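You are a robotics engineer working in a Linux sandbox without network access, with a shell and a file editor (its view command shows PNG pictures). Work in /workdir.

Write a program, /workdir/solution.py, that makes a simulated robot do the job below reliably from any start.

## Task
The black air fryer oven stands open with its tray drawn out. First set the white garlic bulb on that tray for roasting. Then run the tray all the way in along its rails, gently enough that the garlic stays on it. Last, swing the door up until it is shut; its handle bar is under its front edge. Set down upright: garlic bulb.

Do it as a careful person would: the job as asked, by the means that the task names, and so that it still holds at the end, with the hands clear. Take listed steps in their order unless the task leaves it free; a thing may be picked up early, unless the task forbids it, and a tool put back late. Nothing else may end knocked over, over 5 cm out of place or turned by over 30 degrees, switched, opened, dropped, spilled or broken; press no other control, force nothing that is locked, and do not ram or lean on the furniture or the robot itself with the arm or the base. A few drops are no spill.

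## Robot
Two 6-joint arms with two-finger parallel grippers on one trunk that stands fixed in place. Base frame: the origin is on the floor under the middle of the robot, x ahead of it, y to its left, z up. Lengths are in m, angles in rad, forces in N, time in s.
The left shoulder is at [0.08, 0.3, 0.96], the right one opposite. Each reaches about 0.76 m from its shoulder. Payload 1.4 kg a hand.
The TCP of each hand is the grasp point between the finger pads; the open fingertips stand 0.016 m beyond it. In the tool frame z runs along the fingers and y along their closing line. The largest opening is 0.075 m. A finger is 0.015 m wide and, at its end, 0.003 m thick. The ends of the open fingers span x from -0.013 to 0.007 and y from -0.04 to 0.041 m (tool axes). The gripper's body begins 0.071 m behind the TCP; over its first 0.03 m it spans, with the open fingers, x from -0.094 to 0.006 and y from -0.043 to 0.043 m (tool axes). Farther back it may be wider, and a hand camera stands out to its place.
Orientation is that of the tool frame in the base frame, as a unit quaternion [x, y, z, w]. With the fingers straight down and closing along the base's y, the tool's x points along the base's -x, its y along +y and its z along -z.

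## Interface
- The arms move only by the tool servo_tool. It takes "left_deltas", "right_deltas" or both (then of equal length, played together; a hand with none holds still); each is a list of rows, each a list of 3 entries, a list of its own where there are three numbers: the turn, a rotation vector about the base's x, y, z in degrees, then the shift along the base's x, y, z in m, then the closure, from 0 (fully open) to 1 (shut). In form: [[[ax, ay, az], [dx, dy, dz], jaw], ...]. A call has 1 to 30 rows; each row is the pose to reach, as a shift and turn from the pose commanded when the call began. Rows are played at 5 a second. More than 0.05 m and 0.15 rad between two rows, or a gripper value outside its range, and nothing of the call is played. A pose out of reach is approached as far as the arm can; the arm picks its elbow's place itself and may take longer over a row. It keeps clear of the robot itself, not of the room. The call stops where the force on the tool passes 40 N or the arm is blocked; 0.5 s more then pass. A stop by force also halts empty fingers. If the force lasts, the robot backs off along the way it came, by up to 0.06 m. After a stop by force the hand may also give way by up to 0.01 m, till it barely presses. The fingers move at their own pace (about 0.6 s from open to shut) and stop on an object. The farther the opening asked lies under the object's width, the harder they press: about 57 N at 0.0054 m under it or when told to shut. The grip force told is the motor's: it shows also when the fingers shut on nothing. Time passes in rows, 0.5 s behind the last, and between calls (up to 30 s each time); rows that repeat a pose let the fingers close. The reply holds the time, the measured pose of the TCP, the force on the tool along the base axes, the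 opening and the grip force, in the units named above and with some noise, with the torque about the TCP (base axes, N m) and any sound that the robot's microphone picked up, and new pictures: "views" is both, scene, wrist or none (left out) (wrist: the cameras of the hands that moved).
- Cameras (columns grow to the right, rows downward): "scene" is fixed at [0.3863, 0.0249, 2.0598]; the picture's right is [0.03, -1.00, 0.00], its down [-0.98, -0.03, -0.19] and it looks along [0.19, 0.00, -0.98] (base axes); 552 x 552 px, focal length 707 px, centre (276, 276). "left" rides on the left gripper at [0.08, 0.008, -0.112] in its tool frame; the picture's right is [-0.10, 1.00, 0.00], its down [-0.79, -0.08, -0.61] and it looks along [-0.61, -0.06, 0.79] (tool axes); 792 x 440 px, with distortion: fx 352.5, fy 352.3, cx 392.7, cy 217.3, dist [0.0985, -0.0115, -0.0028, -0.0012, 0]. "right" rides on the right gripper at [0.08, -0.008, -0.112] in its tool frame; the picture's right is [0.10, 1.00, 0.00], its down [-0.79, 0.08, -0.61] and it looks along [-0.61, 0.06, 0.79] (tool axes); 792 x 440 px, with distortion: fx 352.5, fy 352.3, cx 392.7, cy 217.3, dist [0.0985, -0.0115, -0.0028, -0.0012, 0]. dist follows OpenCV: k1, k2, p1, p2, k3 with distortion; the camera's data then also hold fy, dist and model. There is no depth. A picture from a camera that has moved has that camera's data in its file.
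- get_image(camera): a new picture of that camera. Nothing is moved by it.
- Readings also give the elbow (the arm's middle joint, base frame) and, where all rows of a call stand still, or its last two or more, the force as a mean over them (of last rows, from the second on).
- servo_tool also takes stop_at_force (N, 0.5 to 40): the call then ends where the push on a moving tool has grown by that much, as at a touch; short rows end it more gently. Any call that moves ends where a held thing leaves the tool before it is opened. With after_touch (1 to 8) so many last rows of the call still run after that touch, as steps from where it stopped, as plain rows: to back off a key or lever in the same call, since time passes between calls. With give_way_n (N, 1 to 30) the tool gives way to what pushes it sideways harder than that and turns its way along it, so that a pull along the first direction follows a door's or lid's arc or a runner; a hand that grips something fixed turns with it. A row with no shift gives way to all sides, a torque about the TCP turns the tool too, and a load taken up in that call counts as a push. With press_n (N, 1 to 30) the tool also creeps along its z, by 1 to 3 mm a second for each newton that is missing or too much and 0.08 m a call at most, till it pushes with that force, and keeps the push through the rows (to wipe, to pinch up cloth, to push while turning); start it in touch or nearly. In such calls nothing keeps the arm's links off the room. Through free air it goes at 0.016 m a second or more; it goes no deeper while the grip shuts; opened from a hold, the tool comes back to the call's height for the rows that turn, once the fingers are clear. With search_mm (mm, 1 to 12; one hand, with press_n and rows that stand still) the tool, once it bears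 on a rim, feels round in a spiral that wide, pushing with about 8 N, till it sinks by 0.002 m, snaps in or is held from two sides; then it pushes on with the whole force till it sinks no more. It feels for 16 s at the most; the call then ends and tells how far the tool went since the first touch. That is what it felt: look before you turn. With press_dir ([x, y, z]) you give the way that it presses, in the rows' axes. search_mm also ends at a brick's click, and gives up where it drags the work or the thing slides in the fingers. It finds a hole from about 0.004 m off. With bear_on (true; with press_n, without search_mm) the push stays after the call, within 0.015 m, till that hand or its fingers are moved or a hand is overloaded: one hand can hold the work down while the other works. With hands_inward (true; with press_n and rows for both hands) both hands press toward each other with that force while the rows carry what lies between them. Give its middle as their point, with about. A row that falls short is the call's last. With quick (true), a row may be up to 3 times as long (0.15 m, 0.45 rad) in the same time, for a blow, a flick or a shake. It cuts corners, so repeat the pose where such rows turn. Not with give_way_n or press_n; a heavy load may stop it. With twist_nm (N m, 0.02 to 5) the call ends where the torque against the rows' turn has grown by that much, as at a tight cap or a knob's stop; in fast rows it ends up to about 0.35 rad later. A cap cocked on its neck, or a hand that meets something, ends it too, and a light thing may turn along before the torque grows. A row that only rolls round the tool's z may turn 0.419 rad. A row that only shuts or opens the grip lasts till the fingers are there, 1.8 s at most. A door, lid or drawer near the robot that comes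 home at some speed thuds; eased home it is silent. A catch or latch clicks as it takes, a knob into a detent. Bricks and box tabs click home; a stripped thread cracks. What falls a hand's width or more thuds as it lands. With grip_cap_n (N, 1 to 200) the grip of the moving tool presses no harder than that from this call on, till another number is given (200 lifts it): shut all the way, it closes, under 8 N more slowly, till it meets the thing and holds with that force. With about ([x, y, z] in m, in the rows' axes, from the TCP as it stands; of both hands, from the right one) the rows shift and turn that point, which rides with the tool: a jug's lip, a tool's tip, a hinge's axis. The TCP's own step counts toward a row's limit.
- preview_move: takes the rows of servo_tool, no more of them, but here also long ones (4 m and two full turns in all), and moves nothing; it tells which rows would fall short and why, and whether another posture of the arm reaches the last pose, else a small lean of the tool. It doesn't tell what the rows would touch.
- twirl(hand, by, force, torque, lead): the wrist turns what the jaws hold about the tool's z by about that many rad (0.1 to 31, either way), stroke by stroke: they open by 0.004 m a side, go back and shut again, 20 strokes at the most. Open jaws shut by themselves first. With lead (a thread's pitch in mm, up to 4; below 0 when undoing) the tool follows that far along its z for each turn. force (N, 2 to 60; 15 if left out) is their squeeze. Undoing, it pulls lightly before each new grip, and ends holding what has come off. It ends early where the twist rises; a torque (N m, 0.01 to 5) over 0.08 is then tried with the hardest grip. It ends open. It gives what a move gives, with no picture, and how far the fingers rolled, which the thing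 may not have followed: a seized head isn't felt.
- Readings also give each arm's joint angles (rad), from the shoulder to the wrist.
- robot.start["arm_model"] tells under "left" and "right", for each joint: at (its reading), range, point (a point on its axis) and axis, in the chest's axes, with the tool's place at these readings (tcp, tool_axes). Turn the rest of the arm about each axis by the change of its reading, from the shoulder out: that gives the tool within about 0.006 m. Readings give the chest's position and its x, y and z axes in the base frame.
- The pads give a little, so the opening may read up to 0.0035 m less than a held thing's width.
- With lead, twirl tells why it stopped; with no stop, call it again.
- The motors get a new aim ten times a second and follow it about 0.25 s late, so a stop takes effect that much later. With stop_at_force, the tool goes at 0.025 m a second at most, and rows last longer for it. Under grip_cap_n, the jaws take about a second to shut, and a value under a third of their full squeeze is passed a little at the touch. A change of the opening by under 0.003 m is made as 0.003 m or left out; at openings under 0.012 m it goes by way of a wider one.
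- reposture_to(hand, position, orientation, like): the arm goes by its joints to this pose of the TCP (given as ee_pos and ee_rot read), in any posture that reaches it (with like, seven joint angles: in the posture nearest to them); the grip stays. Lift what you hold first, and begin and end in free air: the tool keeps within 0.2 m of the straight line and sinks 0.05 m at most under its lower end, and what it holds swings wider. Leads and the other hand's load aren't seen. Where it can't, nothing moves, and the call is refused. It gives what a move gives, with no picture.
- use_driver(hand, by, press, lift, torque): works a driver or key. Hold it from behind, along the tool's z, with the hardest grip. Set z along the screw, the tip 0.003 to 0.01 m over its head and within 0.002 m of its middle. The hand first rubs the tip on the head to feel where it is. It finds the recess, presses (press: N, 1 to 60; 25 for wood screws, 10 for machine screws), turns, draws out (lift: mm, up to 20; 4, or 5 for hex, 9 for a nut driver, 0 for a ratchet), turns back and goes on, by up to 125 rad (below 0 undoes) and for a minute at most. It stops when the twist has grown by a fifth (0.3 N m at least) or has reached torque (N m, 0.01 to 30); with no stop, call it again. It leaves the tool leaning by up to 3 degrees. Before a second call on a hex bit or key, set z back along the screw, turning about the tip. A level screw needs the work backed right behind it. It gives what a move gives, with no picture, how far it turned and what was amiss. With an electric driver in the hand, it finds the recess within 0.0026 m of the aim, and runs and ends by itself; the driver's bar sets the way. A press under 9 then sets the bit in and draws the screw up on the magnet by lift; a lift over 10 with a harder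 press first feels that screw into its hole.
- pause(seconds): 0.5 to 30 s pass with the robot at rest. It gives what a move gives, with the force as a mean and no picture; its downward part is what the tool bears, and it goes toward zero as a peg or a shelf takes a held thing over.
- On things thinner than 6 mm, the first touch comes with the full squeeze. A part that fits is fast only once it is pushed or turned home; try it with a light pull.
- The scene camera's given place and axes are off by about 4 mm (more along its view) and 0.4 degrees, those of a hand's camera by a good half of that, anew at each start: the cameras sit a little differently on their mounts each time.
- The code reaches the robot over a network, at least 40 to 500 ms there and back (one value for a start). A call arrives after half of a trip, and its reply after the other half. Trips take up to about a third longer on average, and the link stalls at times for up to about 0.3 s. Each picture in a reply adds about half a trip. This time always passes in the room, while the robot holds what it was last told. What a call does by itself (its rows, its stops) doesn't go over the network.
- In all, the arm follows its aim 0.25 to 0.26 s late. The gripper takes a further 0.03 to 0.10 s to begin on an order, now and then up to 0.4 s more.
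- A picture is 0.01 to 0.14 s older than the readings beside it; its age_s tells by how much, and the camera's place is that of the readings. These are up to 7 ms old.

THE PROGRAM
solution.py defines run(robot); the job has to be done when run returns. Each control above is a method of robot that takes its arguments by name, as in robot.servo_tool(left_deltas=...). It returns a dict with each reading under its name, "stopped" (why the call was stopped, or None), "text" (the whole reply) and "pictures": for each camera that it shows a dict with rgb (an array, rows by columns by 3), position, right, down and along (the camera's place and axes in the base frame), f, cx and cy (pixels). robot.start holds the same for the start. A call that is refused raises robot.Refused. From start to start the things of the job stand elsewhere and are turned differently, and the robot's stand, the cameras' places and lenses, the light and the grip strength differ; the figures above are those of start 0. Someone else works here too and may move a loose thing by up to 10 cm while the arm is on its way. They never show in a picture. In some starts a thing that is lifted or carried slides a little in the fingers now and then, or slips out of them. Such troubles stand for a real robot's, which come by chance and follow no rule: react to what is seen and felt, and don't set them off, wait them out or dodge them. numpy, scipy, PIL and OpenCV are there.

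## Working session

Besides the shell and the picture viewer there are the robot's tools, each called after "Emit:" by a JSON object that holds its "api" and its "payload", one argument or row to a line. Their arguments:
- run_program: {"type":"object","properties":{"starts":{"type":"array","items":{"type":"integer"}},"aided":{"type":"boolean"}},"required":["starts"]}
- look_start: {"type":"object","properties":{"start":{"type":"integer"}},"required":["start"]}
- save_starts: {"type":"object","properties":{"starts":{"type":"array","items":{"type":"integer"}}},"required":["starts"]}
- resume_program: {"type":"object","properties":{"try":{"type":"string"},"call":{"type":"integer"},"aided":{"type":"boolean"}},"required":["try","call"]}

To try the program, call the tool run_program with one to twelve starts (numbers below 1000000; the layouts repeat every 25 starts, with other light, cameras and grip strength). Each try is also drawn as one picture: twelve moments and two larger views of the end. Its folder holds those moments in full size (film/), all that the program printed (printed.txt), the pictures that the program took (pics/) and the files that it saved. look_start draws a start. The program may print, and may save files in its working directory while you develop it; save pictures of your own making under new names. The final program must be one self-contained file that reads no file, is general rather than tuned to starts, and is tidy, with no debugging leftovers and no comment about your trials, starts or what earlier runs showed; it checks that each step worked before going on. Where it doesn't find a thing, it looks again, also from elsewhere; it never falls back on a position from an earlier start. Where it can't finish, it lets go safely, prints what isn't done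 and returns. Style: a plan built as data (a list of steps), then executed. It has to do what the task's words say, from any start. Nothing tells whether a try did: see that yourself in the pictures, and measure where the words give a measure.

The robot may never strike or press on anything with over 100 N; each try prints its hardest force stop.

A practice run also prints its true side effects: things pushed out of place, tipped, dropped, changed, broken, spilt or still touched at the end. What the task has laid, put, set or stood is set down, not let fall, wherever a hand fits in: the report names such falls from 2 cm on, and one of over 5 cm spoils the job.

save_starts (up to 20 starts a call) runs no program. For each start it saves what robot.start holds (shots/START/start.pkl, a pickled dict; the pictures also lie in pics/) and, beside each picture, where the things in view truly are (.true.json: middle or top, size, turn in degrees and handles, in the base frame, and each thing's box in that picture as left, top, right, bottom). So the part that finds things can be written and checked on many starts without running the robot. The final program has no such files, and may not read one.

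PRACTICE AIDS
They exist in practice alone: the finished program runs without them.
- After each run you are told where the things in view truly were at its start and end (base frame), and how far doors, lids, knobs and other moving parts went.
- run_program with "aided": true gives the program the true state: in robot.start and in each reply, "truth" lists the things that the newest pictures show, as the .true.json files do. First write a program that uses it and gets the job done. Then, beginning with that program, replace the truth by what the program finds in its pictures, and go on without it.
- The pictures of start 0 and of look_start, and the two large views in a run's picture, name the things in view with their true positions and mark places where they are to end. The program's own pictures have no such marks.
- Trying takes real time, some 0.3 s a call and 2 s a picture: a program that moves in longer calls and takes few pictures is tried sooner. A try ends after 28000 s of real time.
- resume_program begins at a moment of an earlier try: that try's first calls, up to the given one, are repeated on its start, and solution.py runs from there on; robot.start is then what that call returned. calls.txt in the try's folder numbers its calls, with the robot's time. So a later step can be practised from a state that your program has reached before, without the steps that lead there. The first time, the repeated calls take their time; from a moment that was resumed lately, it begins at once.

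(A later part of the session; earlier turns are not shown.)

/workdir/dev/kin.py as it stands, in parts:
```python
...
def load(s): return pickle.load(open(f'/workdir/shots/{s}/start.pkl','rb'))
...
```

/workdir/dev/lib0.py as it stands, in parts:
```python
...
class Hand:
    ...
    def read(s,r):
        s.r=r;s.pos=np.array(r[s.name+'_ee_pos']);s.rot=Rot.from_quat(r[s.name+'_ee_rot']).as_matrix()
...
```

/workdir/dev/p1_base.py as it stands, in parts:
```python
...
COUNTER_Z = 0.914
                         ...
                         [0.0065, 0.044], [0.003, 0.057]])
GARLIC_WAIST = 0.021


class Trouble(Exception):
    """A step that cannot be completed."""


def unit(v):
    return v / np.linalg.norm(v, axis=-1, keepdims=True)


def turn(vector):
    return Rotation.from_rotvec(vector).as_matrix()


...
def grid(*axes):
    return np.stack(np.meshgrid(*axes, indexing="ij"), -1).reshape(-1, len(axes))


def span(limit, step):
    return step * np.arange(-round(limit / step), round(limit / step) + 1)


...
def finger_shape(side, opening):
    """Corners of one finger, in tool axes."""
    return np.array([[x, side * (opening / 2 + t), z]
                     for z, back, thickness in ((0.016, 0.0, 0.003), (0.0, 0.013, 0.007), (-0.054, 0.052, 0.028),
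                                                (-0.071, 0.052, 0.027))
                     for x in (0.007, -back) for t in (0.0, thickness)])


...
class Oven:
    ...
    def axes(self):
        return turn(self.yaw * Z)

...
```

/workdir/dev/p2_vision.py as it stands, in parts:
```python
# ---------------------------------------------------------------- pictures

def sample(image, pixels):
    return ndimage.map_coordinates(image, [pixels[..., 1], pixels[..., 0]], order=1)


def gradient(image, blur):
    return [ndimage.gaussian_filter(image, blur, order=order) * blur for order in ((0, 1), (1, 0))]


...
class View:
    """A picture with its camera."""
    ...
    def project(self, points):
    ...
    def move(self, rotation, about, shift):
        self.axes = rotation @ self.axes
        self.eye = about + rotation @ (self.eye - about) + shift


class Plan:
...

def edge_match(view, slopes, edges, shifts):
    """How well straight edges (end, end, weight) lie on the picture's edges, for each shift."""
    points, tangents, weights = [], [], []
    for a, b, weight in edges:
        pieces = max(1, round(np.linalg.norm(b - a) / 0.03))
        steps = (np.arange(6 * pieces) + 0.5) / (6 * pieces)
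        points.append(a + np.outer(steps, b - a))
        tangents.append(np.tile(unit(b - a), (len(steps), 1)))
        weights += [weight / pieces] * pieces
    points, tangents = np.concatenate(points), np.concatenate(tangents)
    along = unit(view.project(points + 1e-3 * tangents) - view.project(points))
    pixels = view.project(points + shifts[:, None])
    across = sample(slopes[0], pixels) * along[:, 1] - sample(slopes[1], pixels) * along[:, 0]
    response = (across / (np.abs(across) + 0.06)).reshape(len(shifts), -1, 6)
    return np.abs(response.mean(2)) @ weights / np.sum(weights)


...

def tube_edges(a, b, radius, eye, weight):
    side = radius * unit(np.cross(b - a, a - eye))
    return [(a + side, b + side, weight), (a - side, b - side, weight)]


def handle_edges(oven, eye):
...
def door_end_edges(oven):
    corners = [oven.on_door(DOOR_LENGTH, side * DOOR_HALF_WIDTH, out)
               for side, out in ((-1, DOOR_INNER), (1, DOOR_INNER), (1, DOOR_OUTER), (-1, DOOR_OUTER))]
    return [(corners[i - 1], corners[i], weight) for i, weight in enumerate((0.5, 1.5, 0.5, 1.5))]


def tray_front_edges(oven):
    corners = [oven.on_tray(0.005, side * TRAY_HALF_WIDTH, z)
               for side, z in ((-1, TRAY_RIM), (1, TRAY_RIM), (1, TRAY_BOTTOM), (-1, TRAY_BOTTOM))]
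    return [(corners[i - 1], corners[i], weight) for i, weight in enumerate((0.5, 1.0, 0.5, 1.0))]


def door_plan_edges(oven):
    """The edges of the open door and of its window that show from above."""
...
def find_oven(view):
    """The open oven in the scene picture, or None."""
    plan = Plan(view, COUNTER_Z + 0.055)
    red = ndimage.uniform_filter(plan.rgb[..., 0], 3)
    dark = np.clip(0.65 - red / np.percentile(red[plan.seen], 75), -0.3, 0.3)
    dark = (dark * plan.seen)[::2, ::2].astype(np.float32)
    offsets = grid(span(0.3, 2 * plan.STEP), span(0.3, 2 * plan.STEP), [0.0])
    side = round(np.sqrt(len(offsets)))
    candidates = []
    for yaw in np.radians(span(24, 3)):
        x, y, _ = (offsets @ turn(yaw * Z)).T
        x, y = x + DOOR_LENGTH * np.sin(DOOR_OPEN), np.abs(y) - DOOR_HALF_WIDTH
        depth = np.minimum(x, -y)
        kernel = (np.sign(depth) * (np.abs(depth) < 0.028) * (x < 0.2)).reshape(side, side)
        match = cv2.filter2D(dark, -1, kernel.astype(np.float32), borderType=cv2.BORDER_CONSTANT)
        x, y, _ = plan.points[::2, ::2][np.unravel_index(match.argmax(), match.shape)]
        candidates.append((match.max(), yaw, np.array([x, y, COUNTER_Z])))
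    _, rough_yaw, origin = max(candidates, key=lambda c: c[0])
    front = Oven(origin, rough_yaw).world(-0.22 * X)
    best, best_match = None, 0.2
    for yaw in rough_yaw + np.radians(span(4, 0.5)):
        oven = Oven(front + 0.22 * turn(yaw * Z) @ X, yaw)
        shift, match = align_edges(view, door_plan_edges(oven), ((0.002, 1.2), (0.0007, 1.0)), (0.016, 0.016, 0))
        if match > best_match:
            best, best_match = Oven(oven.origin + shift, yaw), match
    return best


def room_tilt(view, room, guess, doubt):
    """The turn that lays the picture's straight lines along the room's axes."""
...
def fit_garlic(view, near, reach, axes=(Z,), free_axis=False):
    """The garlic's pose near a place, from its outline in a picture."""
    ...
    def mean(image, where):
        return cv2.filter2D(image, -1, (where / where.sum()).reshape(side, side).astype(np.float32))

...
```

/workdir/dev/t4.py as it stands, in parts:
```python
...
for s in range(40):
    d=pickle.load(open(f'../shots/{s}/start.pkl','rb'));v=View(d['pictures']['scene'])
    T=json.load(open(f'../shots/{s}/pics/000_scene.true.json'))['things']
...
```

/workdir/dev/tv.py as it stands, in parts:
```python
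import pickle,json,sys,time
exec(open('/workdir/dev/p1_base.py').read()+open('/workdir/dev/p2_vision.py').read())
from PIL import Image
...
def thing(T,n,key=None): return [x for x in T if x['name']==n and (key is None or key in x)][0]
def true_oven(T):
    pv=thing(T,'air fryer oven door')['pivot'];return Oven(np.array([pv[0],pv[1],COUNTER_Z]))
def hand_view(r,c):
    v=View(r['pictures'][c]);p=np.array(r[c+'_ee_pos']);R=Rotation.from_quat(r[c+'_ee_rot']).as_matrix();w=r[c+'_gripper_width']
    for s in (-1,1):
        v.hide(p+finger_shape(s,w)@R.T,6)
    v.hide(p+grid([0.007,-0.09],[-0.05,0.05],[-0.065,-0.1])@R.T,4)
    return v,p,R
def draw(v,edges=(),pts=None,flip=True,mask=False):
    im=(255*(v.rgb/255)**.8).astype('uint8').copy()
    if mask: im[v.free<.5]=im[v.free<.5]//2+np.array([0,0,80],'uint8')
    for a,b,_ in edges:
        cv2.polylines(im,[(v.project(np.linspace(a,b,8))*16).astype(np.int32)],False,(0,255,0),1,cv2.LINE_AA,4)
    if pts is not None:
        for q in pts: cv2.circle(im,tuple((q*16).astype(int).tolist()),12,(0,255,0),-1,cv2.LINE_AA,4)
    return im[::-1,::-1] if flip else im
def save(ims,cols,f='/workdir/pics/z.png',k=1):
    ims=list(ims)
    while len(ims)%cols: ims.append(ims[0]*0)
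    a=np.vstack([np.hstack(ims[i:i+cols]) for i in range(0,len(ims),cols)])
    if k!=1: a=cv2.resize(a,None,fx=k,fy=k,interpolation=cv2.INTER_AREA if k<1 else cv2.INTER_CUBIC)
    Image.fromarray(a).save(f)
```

View /workdir/pics/z.png

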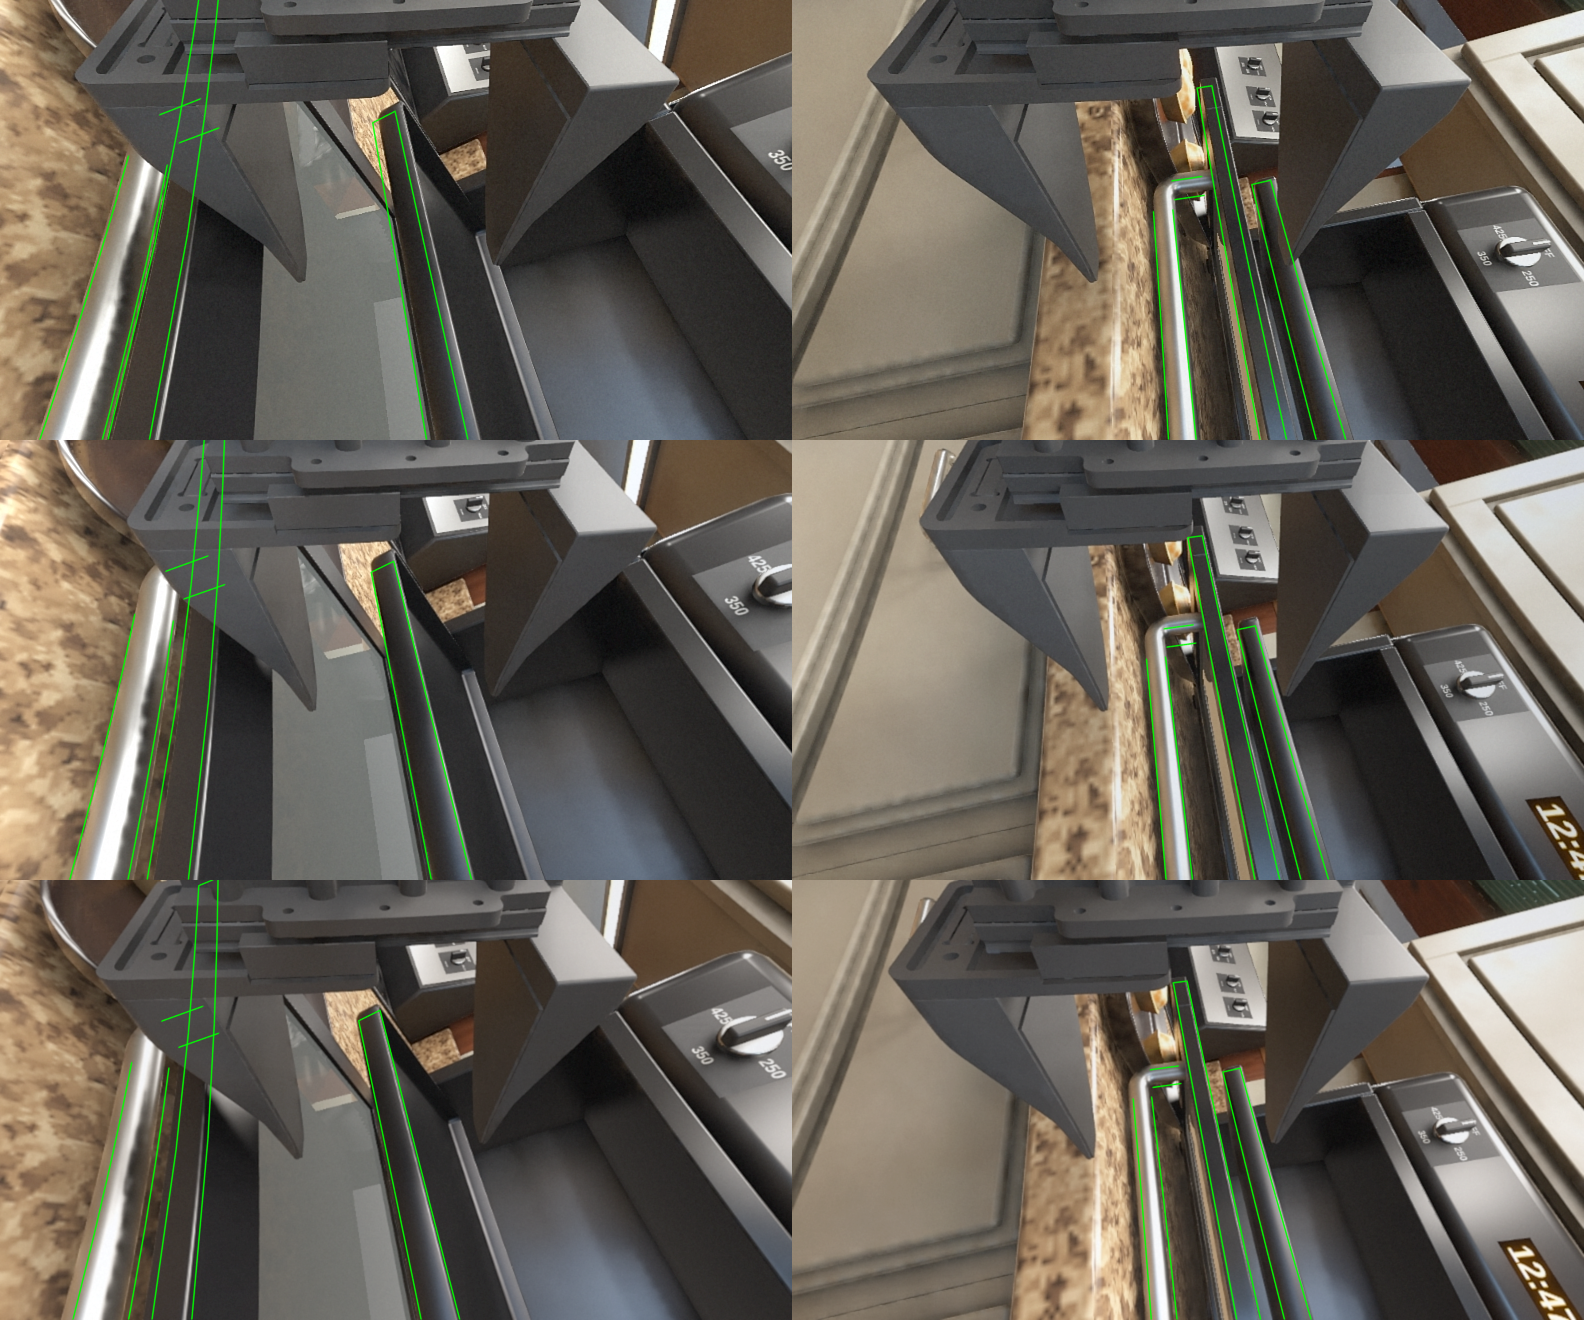

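```bash
cd /workdir/dev && python3 - <<'E'
s=open('p2_vision.py').read()
a=s.index('def edge_match');b=s.index('def tube_edges')
new='''def edge_pieces(view, edges):
    """Straight edges (end, end, weight) cut into the pieces that the picture shows, six points each."""
    points, tangents, weights = [], [], []
    for a, b, weight in edges:
        pieces = max(1, round(np.linalg.norm(b - a) / 0.03))
        for piece in a + (np.arange(6 * pieces) + 0.5).reshape(-1, 6, 1) / (6 * pieces) * (b - a):
            pixels = view.project(piece)
            if sample(view.free, pixels).min() > 0.5:
                points.append(piece)
                tangents.append(unit(view.project(piece + 1e-3 * unit(b - a)) - pixels))
                weights.append(weight / pieces)
    return np.array(points), np.array(tangents), np.array(weights)


def align_edges(view, edges, reach, step):
    """The shift, within reach, that lays the edges on the picture, and how well they then match."""
    points, tangents, weights = edge_pieces(view, edges)
    shift, limits = np.zeros(3), np.asarray(reach, float)
    if len(points) < 4:
        return shift, 0.0
    pixels_per_metre = view.focal[0] / np.linalg.norm(points - view.eye, axis=-1).mean()
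    for _ in range(3):
        du, dv = (slope * view.free for slope in gradient(view.grey, max(1.0, 0.7 * step * pixels_per_metre)))
        shifts = shift + grid(*[span(limit, step) for limit in limits])
        pixels = view.project(points + shifts[:, None, None])
        across = sample(du, pixels) * tangents[..., 1] - sample(dv, pixels) * tangents[..., 0]
        match = np.abs((across / (np.abs(across) + 0.06)).mean(2)) @ weights / weights.sum()
        best = np.argmax(match - 0.03 * (shifts ** 2).sum(1) / np.max(reach) ** 2)
        shift, limits, step = shifts[best], 1.6 * step * (limits > 0), 0.4 * step
    return shift, match[best]


def finger_edges(opening):
    """The edges of both fingers that their own camera sees, in tool axes."""
    edges = []
    for side in (-1, 1):
        for line in FINGER_LINES:
            points = (np.array(line) + opening / 2 * Y) * [1, side, 1]
            edges += [(a, b, 1.0) for a, b in zip(points, points[1:])]
    return edges


'''
s=s[:a]+new+s[b:]
s=s.replace("align_edges(view, door_plan_edges(oven), ((0.002, 1.2), (0.0007, 1.0)), (0.016, 0.016, 0))","align_edges(view, door_plan_edges(oven), (0.016, 0.016, 0), 0.002)")
open('p2_vision.py','w').write(s)
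E
cat > c7.py <<'E'
from tv import *
V=[]
for s in range(40):
    r=pickle.load(open(f'../shots/{s}/start.pkl','rb'))
    for c in('left','right'):
        v=View(r['pictures'][c]);p=np.array(r[c+'_ee_pos']);R=Rotation.from_quat(r[c+'_ee_rot']).as_matrix()
        v.move(R.T,p,-p);v.rgb=v.rgb.astype('uint8');V.append(v)
FINGER_LINES=[np.array([[.006,.0035,.014],[.006,.008,-.006],[.006,.0195,-.036],[.006,.0255,-.053],[.006,.0255,-.062]]),np.array([[-.007,0,.006],[-.044,0,-.046]])]
import tv
G=[gradient(v.grey,1.2) for v in V]
def score(S):
    t=0
    for v,(du,dv),sh in zip(V,G,S):
        P,T,W=edge_pieces(v,[(a+sh,b+sh,w) for a,b,w in finger_edges(.075)]);px=v.project(P)
        a=sample(du,px)*T[...,1]-sample(dv,px)*T[...,0];t+=np.abs((a/(np.abs(a)+.06)).mean(1))@W/W.sum()
    return t/len(V)
for it in range(4):
    tv.FINGER_LINES=FINGER_LINES
    out=[align_edges(v,finger_edges(.075),(.006,.006,.01),.001) for v in V]
    S=np.array([o[0] for o in out]);M=np.array([o[1] for o in out])
    m=np.median(S,0);print(it,'mean',m,S[::2].mean(0),S[1::2].mean(0),'sd',S.std(0),M.mean(),M.min())
    for l in FINGER_LINES: l+=m*[1,0,1]
    S=S-m*[1,0,1]
    if it==3:break
    for l,k in zip(FINGER_LINES,(1,0)):
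        for i in range(len(l)):
            x0=l[i,k];c=[]
            ds=np.arange(-2,3)*(.0004 if k else .002)
            for d in ds: l[i,k]=x0+d;c.append(score(S))
            l[i,k]=x0+ds[np.argmax(c)]
    print(FINGER_LINES)
print(np.c_[S*1000,M].round(2)[:24])
ims=[]
for i in list(np.argsort(M)[:4])+[36,42]:
    ims.append(draw(V[i],[(a+S[i],b+S[i],w) for a,b,w in finger_edges(.075)]))
save(ims,2)
E
time python3 c7.py
```

```text
0 mean [-0.0024 -0.0004  0.0036] [-0.002  -0.0002  0.0033] [-0.0024 -0.0001  0.0041] sd [0.0022 0.0017 0.0023] 0.5060957440098004 0.3763225659132123
[array([[ 0.0036,  0.0043,  0.0176],
       [ 0.0036,  0.0076, -0.0024],
       [ 0.0036,  0.0191, -0.0324],
       [ 0.0036,  0.0259, -0.0494],
       [ 0.0036,  0.0251, -0.0584]]), array([[-0.0114,  0.    ,  0.0096],
       [-0.0464,  0.    , -0.0424]])]
1 mean [ 0.0001 -0.0004  0.0002] [ 0.0004 -0.0002 -0.0001] [ 0.0001 -0.0001  0.0005] sd [0.0022 0.0017 0.0024] 0.5518917413193427 0.4247196537713081
[array([[ 0.0037,  0.0047,  0.0179],
       [ 0.0037,  0.0076, -0.0021],
       [ 0.0037,  0.0191, -0.0321],
       [ 0.0037,  0.0259, -0.0491],
       [ 0.0037,  0.0251, -0.0581]]), array([[-0.0113,  0.    ,  0.0099],
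       [-0.0463,  0.    , -0.0421]])]
2 mean [ 0.     -0.0004  0.0001] [ 0.0003 -0.0002 -0.0004] [-0.     -0.0001  0.0003] sd [0.0022 0.0017 0.0023] 0.5545262052947895 0.4377240383090375
[array([[ 0.0037,  0.0047,  0.0179],
       [ 0.0037,  0.0076, -0.0021],
       [ 0.0037,  0.0191, -0.0321],
       [ 0.0037,  0.0259, -0.0491],
       [ 0.0037,  0.0251, -0.0581]]), array([[-0.0113,  0.    ,  0.0099],
       [-0.0463,  0.    , -0.0421]])]
3 mean [-0.     -0.0004  0.0002] [ 0.0003 -0.0002 -0.0005] [-0.0001 -0.0001  0.0004] sd [0.0022 0.0017 0.0024] 0.5541438283550756 0.43778095986671134
[[ 3.2  -0.16 -3.66  0.59]
 [ 3.72 -1.56 -0.1   0.55]
 [-1.24  0.84 -3.42  0.58]
 [-1.2  -0.4   0.98  0.52]
 [ 1.4  -0.76  1.58  0.54]
 [ 3.04  1.76 -1.74  0.55]
 [-3.52  1.4   4.66  0.59]
 [-0.04  0.76 -1.86  0.55]
 [ 1.88 -0.6  -3.42  0.57]
 [ 0.2  -3.   -1.06  0.55]
 [-0.68 -4.44  1.06  0.54]
 [ 1.04 -0.56 -3.14  0.55]
 [-0.96  0.4   0.26  0.6 ]
 [-0.04 -2.24  1.38  0.45]
 [ 0.88 -0.6  -3.58  0.55]
 [ 2.88  0.4   1.34  0.58]
 [-0.56  0.   -1.62  0.61]
 [-1.36 -0.84  1.94  0.52]
 [-0.76  1.4  -2.58  0.59]
 [-2.52 -1.    3.94  0.54]
 [-1.36  1.56  1.46  0.56]
 [ 0.8   1.16 -2.3   0.55]
 [ 2.04  2.4   0.14  0.58]
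 [ 2.28  2.24 -1.5   0.56]]
real	0m37.033s
user	0m33.487s
sys	0m3.541s
```

View /workdir/pics/z.png

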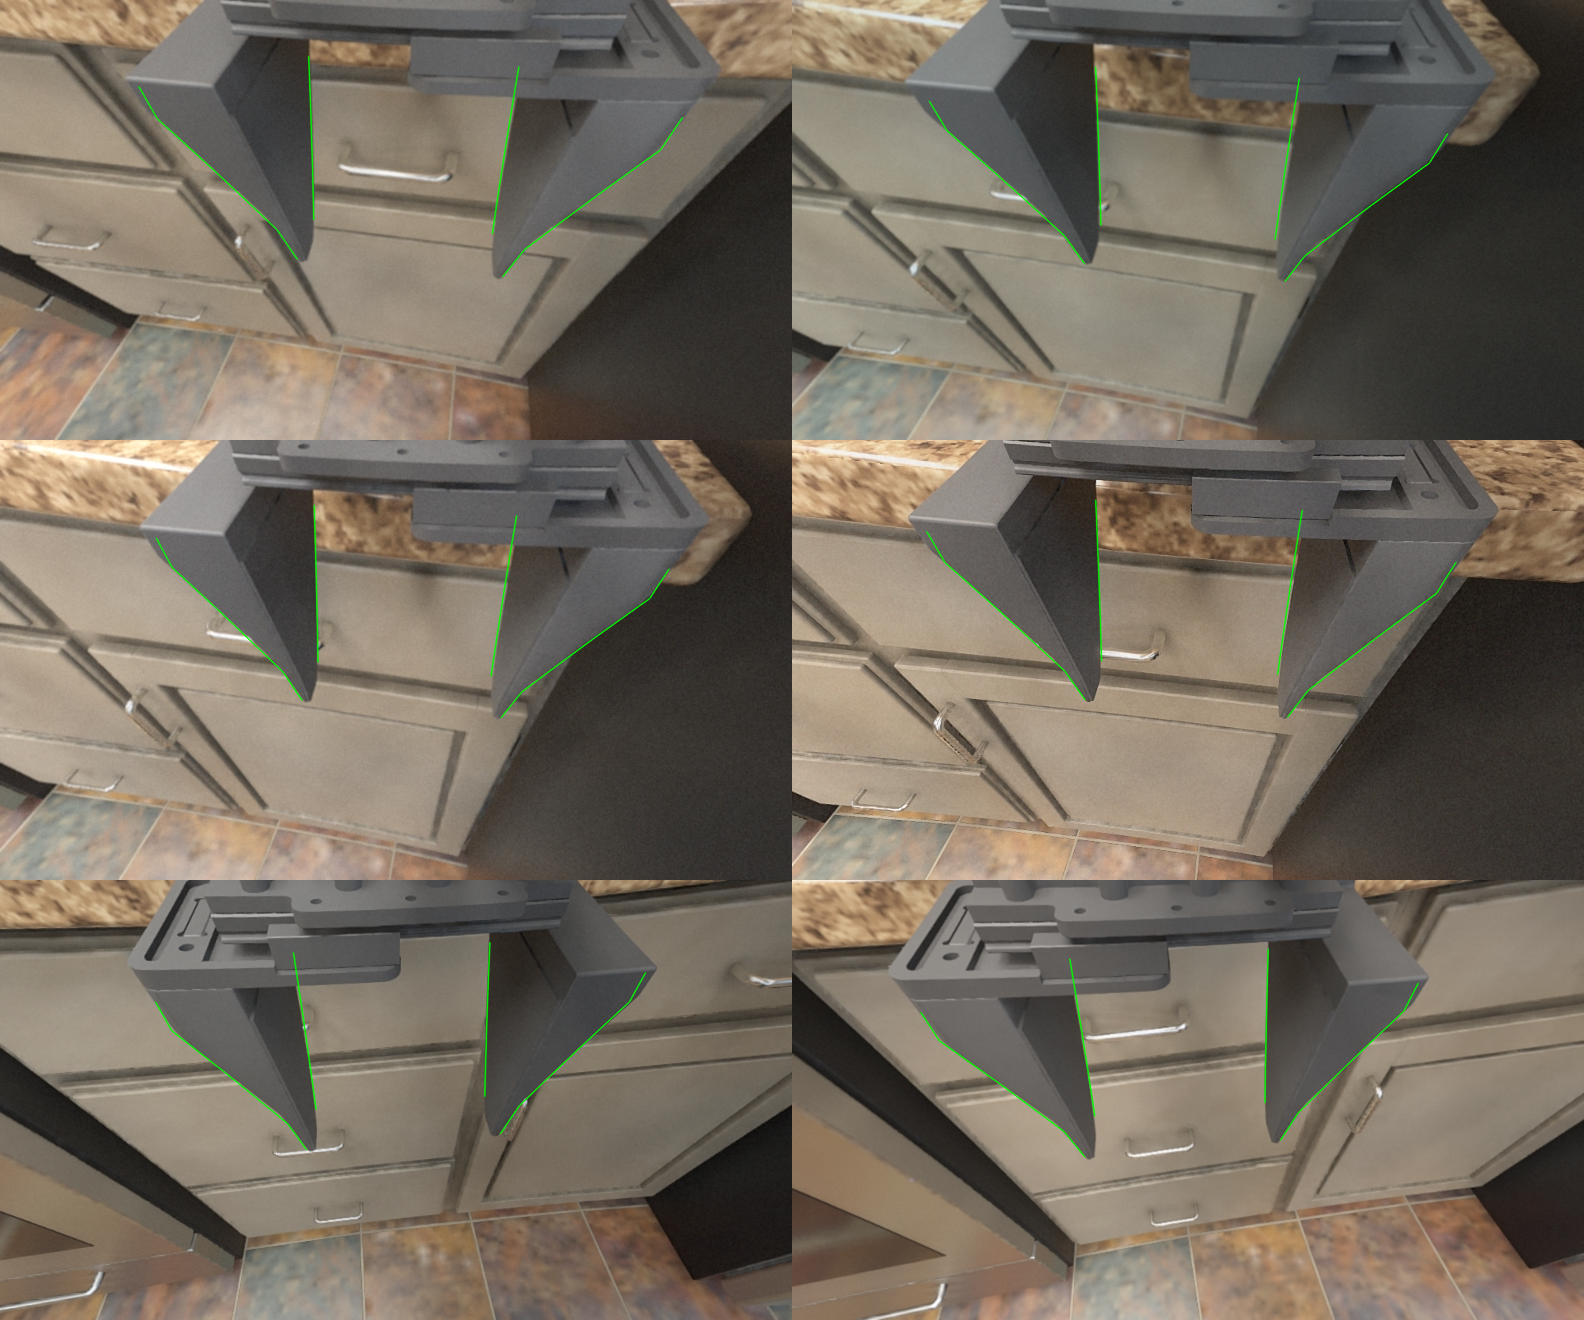

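```bash
cd /workdir/dev && df -h /workdir | tail -1 && python3 - <<'E'
s=open('p1_base.py').read()
s=s.replace("GARLIC_WAIST = 0.021\n","""GARLIC_WAIST = 0.021

# The edges of a finger that its camera sees, in tool axes, y from the pad's face.
FINGER_LINES = ([[0.0037, 0.0047, 0.018], [0.0037, 0.0076, -0.002], [0.0037, 0.019, -0.032],
                 [0.0037, 0.026, -0.049], [0.0037, 0.025, -0.058]],
                [[-0.0113, 0.0, 0.01], [-0.0382, 0.0, -0.03]])
""")
s=s.replace("((0.016, 0.0, 0.003), (0.0, 0.013, 0.007), (-0.054, 0.052, 0.028),\n                                                (-0.071, 0.052, 0.027))\n                     for x in (0.007, -back)","((0.016, 0.005, 0.004), (0.0, 0.018, 0.007), (-0.05, 0.052, 0.026),\n                                                (-0.068, 0.052, 0.025))\n                     for x in (0.005, -back)")
open('p1_base.py','w').write(s)
s=open('tv.py').read()
s=s.replace("def hand_view(r,c):","def mount(r,c):\n    v=View(r['pictures'][c]);p=np.array(r[c+'_ee_pos']);R=Rotation.from_quat(r[c+'_ee_rot']).as_matrix();v.move(R.T,p,-p)\n    return -align_edges(v,finger_edges(r[c+'_gripper_width']),(.007,.007,.009),.001)[0]\ndef hand_view(r,c,m=np.zeros(3)):").replace("w=r[c+'_gripper_width']\n","w=r[c+'_gripper_width'];v.eye=v.eye+R@m\n")
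open('tv.py','w').write(s)
E
cat > t5.py <<'E'
from tv import *
ims=[];gi=[]
for s in (0,18,13,14,19,21,7,6):
    L=dict(pickle.load(open(f'../runs/005_start{s}/log.pkl','rb')))
    o=true_oven(L['start']['truth']);print('start',s)
    for c,tags in (('right',('g1','g2')),('left',('o1','o2','o4','o5'))):
        w=np.zeros(3);doubt=np.radians(3.5);m=mount(L['start'],c);off=np.zeros(3);reach=.03
        print('  mount',(m*1000).round(1),[(mount(L[t],c)*1000).round(1) for t in tags[:2]])
        for tag in tags:
            r=L[tag];v,p,R=hand_view(r,c,m)
            w=room_tilt(v,np.eye(3),w,doubt);doubt=np.radians(2);v.move(turn(w),p,off)
            txt=f'{tag} {np.degrees(w).round(1)}'
            if tag[0]=='g':
                g=np.array(thing(r['truth'],'garlic bulb')['centre']);g[2]=COUNTER_Z+GARLIC_WAIST
                t=time.time();b=fit_garlic(v,g,0.03);txt+=f' {((g-b.waist)*1000).round(1)} {b.match:.2f}'
            else:
                E=handle_edges(o,v.eye)+door_end_edges(o)+tray_front_edges(o)
                t=time.time();sh,mm=align_edges(v,E,(reach,)*3,reach/10);reach=.01;off=off-sh
                txt+=f' {(off*1000).round(1)} {mm:.2f} {time.time()-t:.1f}s'
                v.move(np.eye(3),p,-sh)
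                if s in (0,7,13) and tag in('o1','o5'): ims.append(draw(v,handle_edges(o,v.eye)+door_end_edges(o)+tray_front_edges(o),mask=True))
            print('   ',txt,end=';')
        print()
save(ims,2)
E
python3 t5.py
```

```text
/dev/vda        252G  1.8G   80G   3% /
start 0
  mount [-3.8  1.6  0.1] [array([-4.6,  1. ,  3.6]), array([-4.3,  1.2,  2.8])]
    g1 [ 0.3 -0.7  0.7] [-2.4 -1.9  1.1] 0.62;    g2 [ 0.3 -0.7  0.4] [-2.  -1.2  1.7] 0.64;
  mount [-3.2  0.2  3.7] [array([-2.6,  0.2,  1. ]), array([-2.8, -0.2,  1.8])]
    o1 [0.8 2.5 1.9] [  1.2   3.5 -10.2] 0.63 0.8s;    o2 [0.5 2.1 2. ] [  1.8  -0.7 -11.4] 0.62 0.4s;    o4 [-0.1  3.3  2. ] [  6.5  -2.2 -14.1] 0.66 0.2s;    o5 [-0.6  3.4  1.9] [ 10.8   1.3 -12.9] 0.67 0.4s;
start 18
  mount [ 2.4  0.8 -3.4] [array([ 1.6,  0.4, -3.3]), array([ 1.4,  0.8, -2.2])]
    g1 [-1.3 -0.2  0.8] [-1.2  1.5  0.4] 0.58;    g2 [-0.9 -0.2 -0.5] [-1.7  2.4 -0.3] 0.55;
  mount [ 4.6  2.4 -2. ] [array([3.4, 3.4, 0.9]), array([3.6, 3.6, 0.2])]
    o1 [ 1.6  1.4 -0. ] [-1.4  2.  -6.5] 0.59 0.7s;    o2 [1.6 1.2 0.1] [-0.  -0.1 -6.5] 0.65 0.6s;    o4 [0.9 1.5 0.2] [ 2.4 -1.5 -9.4] 0.60 0.2s;    o5 [0.8 1.3 0.4] [ 3.5 -0.4 -7.4] 0.64 0.4s;
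start 13
  mount [-2.8  1.6  3.4] [array([-3.8,  1. ,  7.5]), array([-2.3,  1.2,  1.9])]
    g1 [-2.8  2.5  4. ] [  3.9  -3.1 -14. ] 0.59;    g2 [-2.8  2.9  4.2] [  2.3  -4.9 -12.1] 0.56;
  mount [ 3.  -0.4 -1.2] [array([1.8, 0.4, 1.4]), array([ 2.6, -0.4, -0.8])]
    o1 [-5.4 -0.3 -0.1] [-5.9 -3.5  6. ] 0.59 0.7s;    o2 [-5.3 -0.6 -0.7] [-9.9 -6.1  9. ] 0.61 0.5s;    o4 [-4.6 -1.6 -0.6] [-10.1   2.1  13.5] 0.64 0.2s;    o5 [-4.6 -1.3 -1.6] [-14.    2.4  16.7] 0.69 0.3s;
start 14
  mount [-0.   0.6  1.4] [array([ 1.4, -0. , -4. ]), array([-0.4,  0.4,  0.6])]
    g1 [-3.6  1.5  1.4] [ 1.1 -0.8 -7.5] 0.57;    g2 [-3.8 -0.2  0.2] [-4.5  0.2 -8.2] 0.52;
  mount [-0.8  0.4  0.5] [array([-0.6,  0.8,  2. ]), array([-0.7,  0.8,  1.7])]
    o1 [ 1.8  2.1 -1.1] [  3.1   3.  -10.8] 0.57 0.7s;    o2 [ 2.   1.7 -1.5] [  1.2   0.8 -10.4] 0.61 0.4s;    o4 [ 1.2  2.5 -1.3] [  2.4  -1.4 -12.5] 0.61 0.2s;    o5 [ 1.8  1.8 -1. ] [  4.1  -0.8 -11.6] 0.63 0.3s;
start 19
  mount [ 2.2  1.6 -2.3] [array([ 2. ,  0.8, -1.1]), array([1.8, 0.8, 0.3])]
    g1 [0.7 3.1 0.4] [  7.   -6.5 -13.6] 0.57;    g2 [0.7 3.  2.2] [  2.2  -8.  -14.4] 0.49;
  mount [-4.  -0.4  3. ] [array([-3.6, -0. ,  1.2]), array([-3.6, -0.2,  1.9])]
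    o1 [-2.  -0.4 -0.1] [-5.4 -1.2  3. ] 0.57 0.8s;    o2 [-2.  -0.5 -0.7] [-4.6 -2.4  4. ] 0.60 0.5s;    o4 [-1.9 -0.3 -0.6] [-4.4  1.3  4.9] 0.64 0.2s;    o5 [-1.6 -1.  -1.1] [-6.4  1.   6.2] 0.65 0.3s;
start 21
  mount [-0.2 -2.8  1.3] [array([-1.2, -3.2,  0.8]), array([-1.4, -3.2,  2.4])]
    g1 [-0.9 -3.5  0.6] [-1.9  1.6  9.1] 0.60;    g2 [-0.8 -3.2  0.4] [-2.4 -0.1  9. ] 0.56;
  mount [ 1.4 -2.6 -2.9] [array([ 2.4, -2.8, -1.6]), array([ 0.4, -2.2,  1.4])]
    o1 [ 3.1 -0.5 -0. ] [-2.3  1.1 -1.8] 0.59 0.8s;    o2 [ 3.  -0.4  0.4] [-1.5  0.5 -1.8] 0.60 0.5s;    o4 [2.8 0.1 0.6] [ 0.1 -2.2 -5.6] 0.59 0.2s;    o5 [2.6 0.1 1.2] [ 1.3 -2.6 -3.2] 0.66 0.3s;
start 7
  mount [-3.  -0.4 -1. ] [array([-4.4, -0.8,  3.2]), array([-2.4, -0.8, -4.6])]
    g1 [-2.8  0.1  2.2] [ 2.2 -2.2 -4.9] 0.63;    g2 [-2.9  0.1  2. ] [ 2.4 -1.9 -4.6] 0.63;
  mount [-1.   0.6  3.6] [array([-0.5,  1. ,  4.8]), array([-1. ,  0.8,  2.2])]
    o1 [ 1.9  3.  -1. ] [  5.8   6.7 -14.5] 0.57 0.8s;    o2 [ 2.2  2.9 -1.5] [  4.6   2.7 -15.1] 0.59 0.4s;    o4 [ 1.   3.7 -0.7] [  6.4   0.4 -18.4] 0.58 0.2s;    o5 [ 1.6  2.9 -0.9] [  8.6  -0.8 -17.6] 0.63 0.3s;
start 6
  mount [ 0.1  2.2 -1.3] [array([-2. ,  1.6,  3.6]), array([-1.8,  1.8,  3.5])]
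    g1 [-2.5 -3.6  2.8] [ 1.9 -0.1  7.9] 0.61;    g2 [-2.7 -3.5  2.8] [-0.8  0.3  7.8] 0.58;
  mount [ 1.2 -0.4 -1.2] [array([ 1.4, -0.8, -2.3]), array([-0. , -0.6,  3. ])]
    o1 [-1.2 -1.3  0.6] [-5.2 -2.5  3. ] 0.59 0.8s;    o2 [-1.1 -1.2 -0. ] [-4.9 -3.3  4.6] 0.61 0.5s;    o4 [-0.9 -1.2  0.4] [-4.7 -0.9  4.8] 0.65 0.3s;    o5 [-1.  -1.3  0.2] [-5.7  1.5  8. ] 0.67 0.4s;
```

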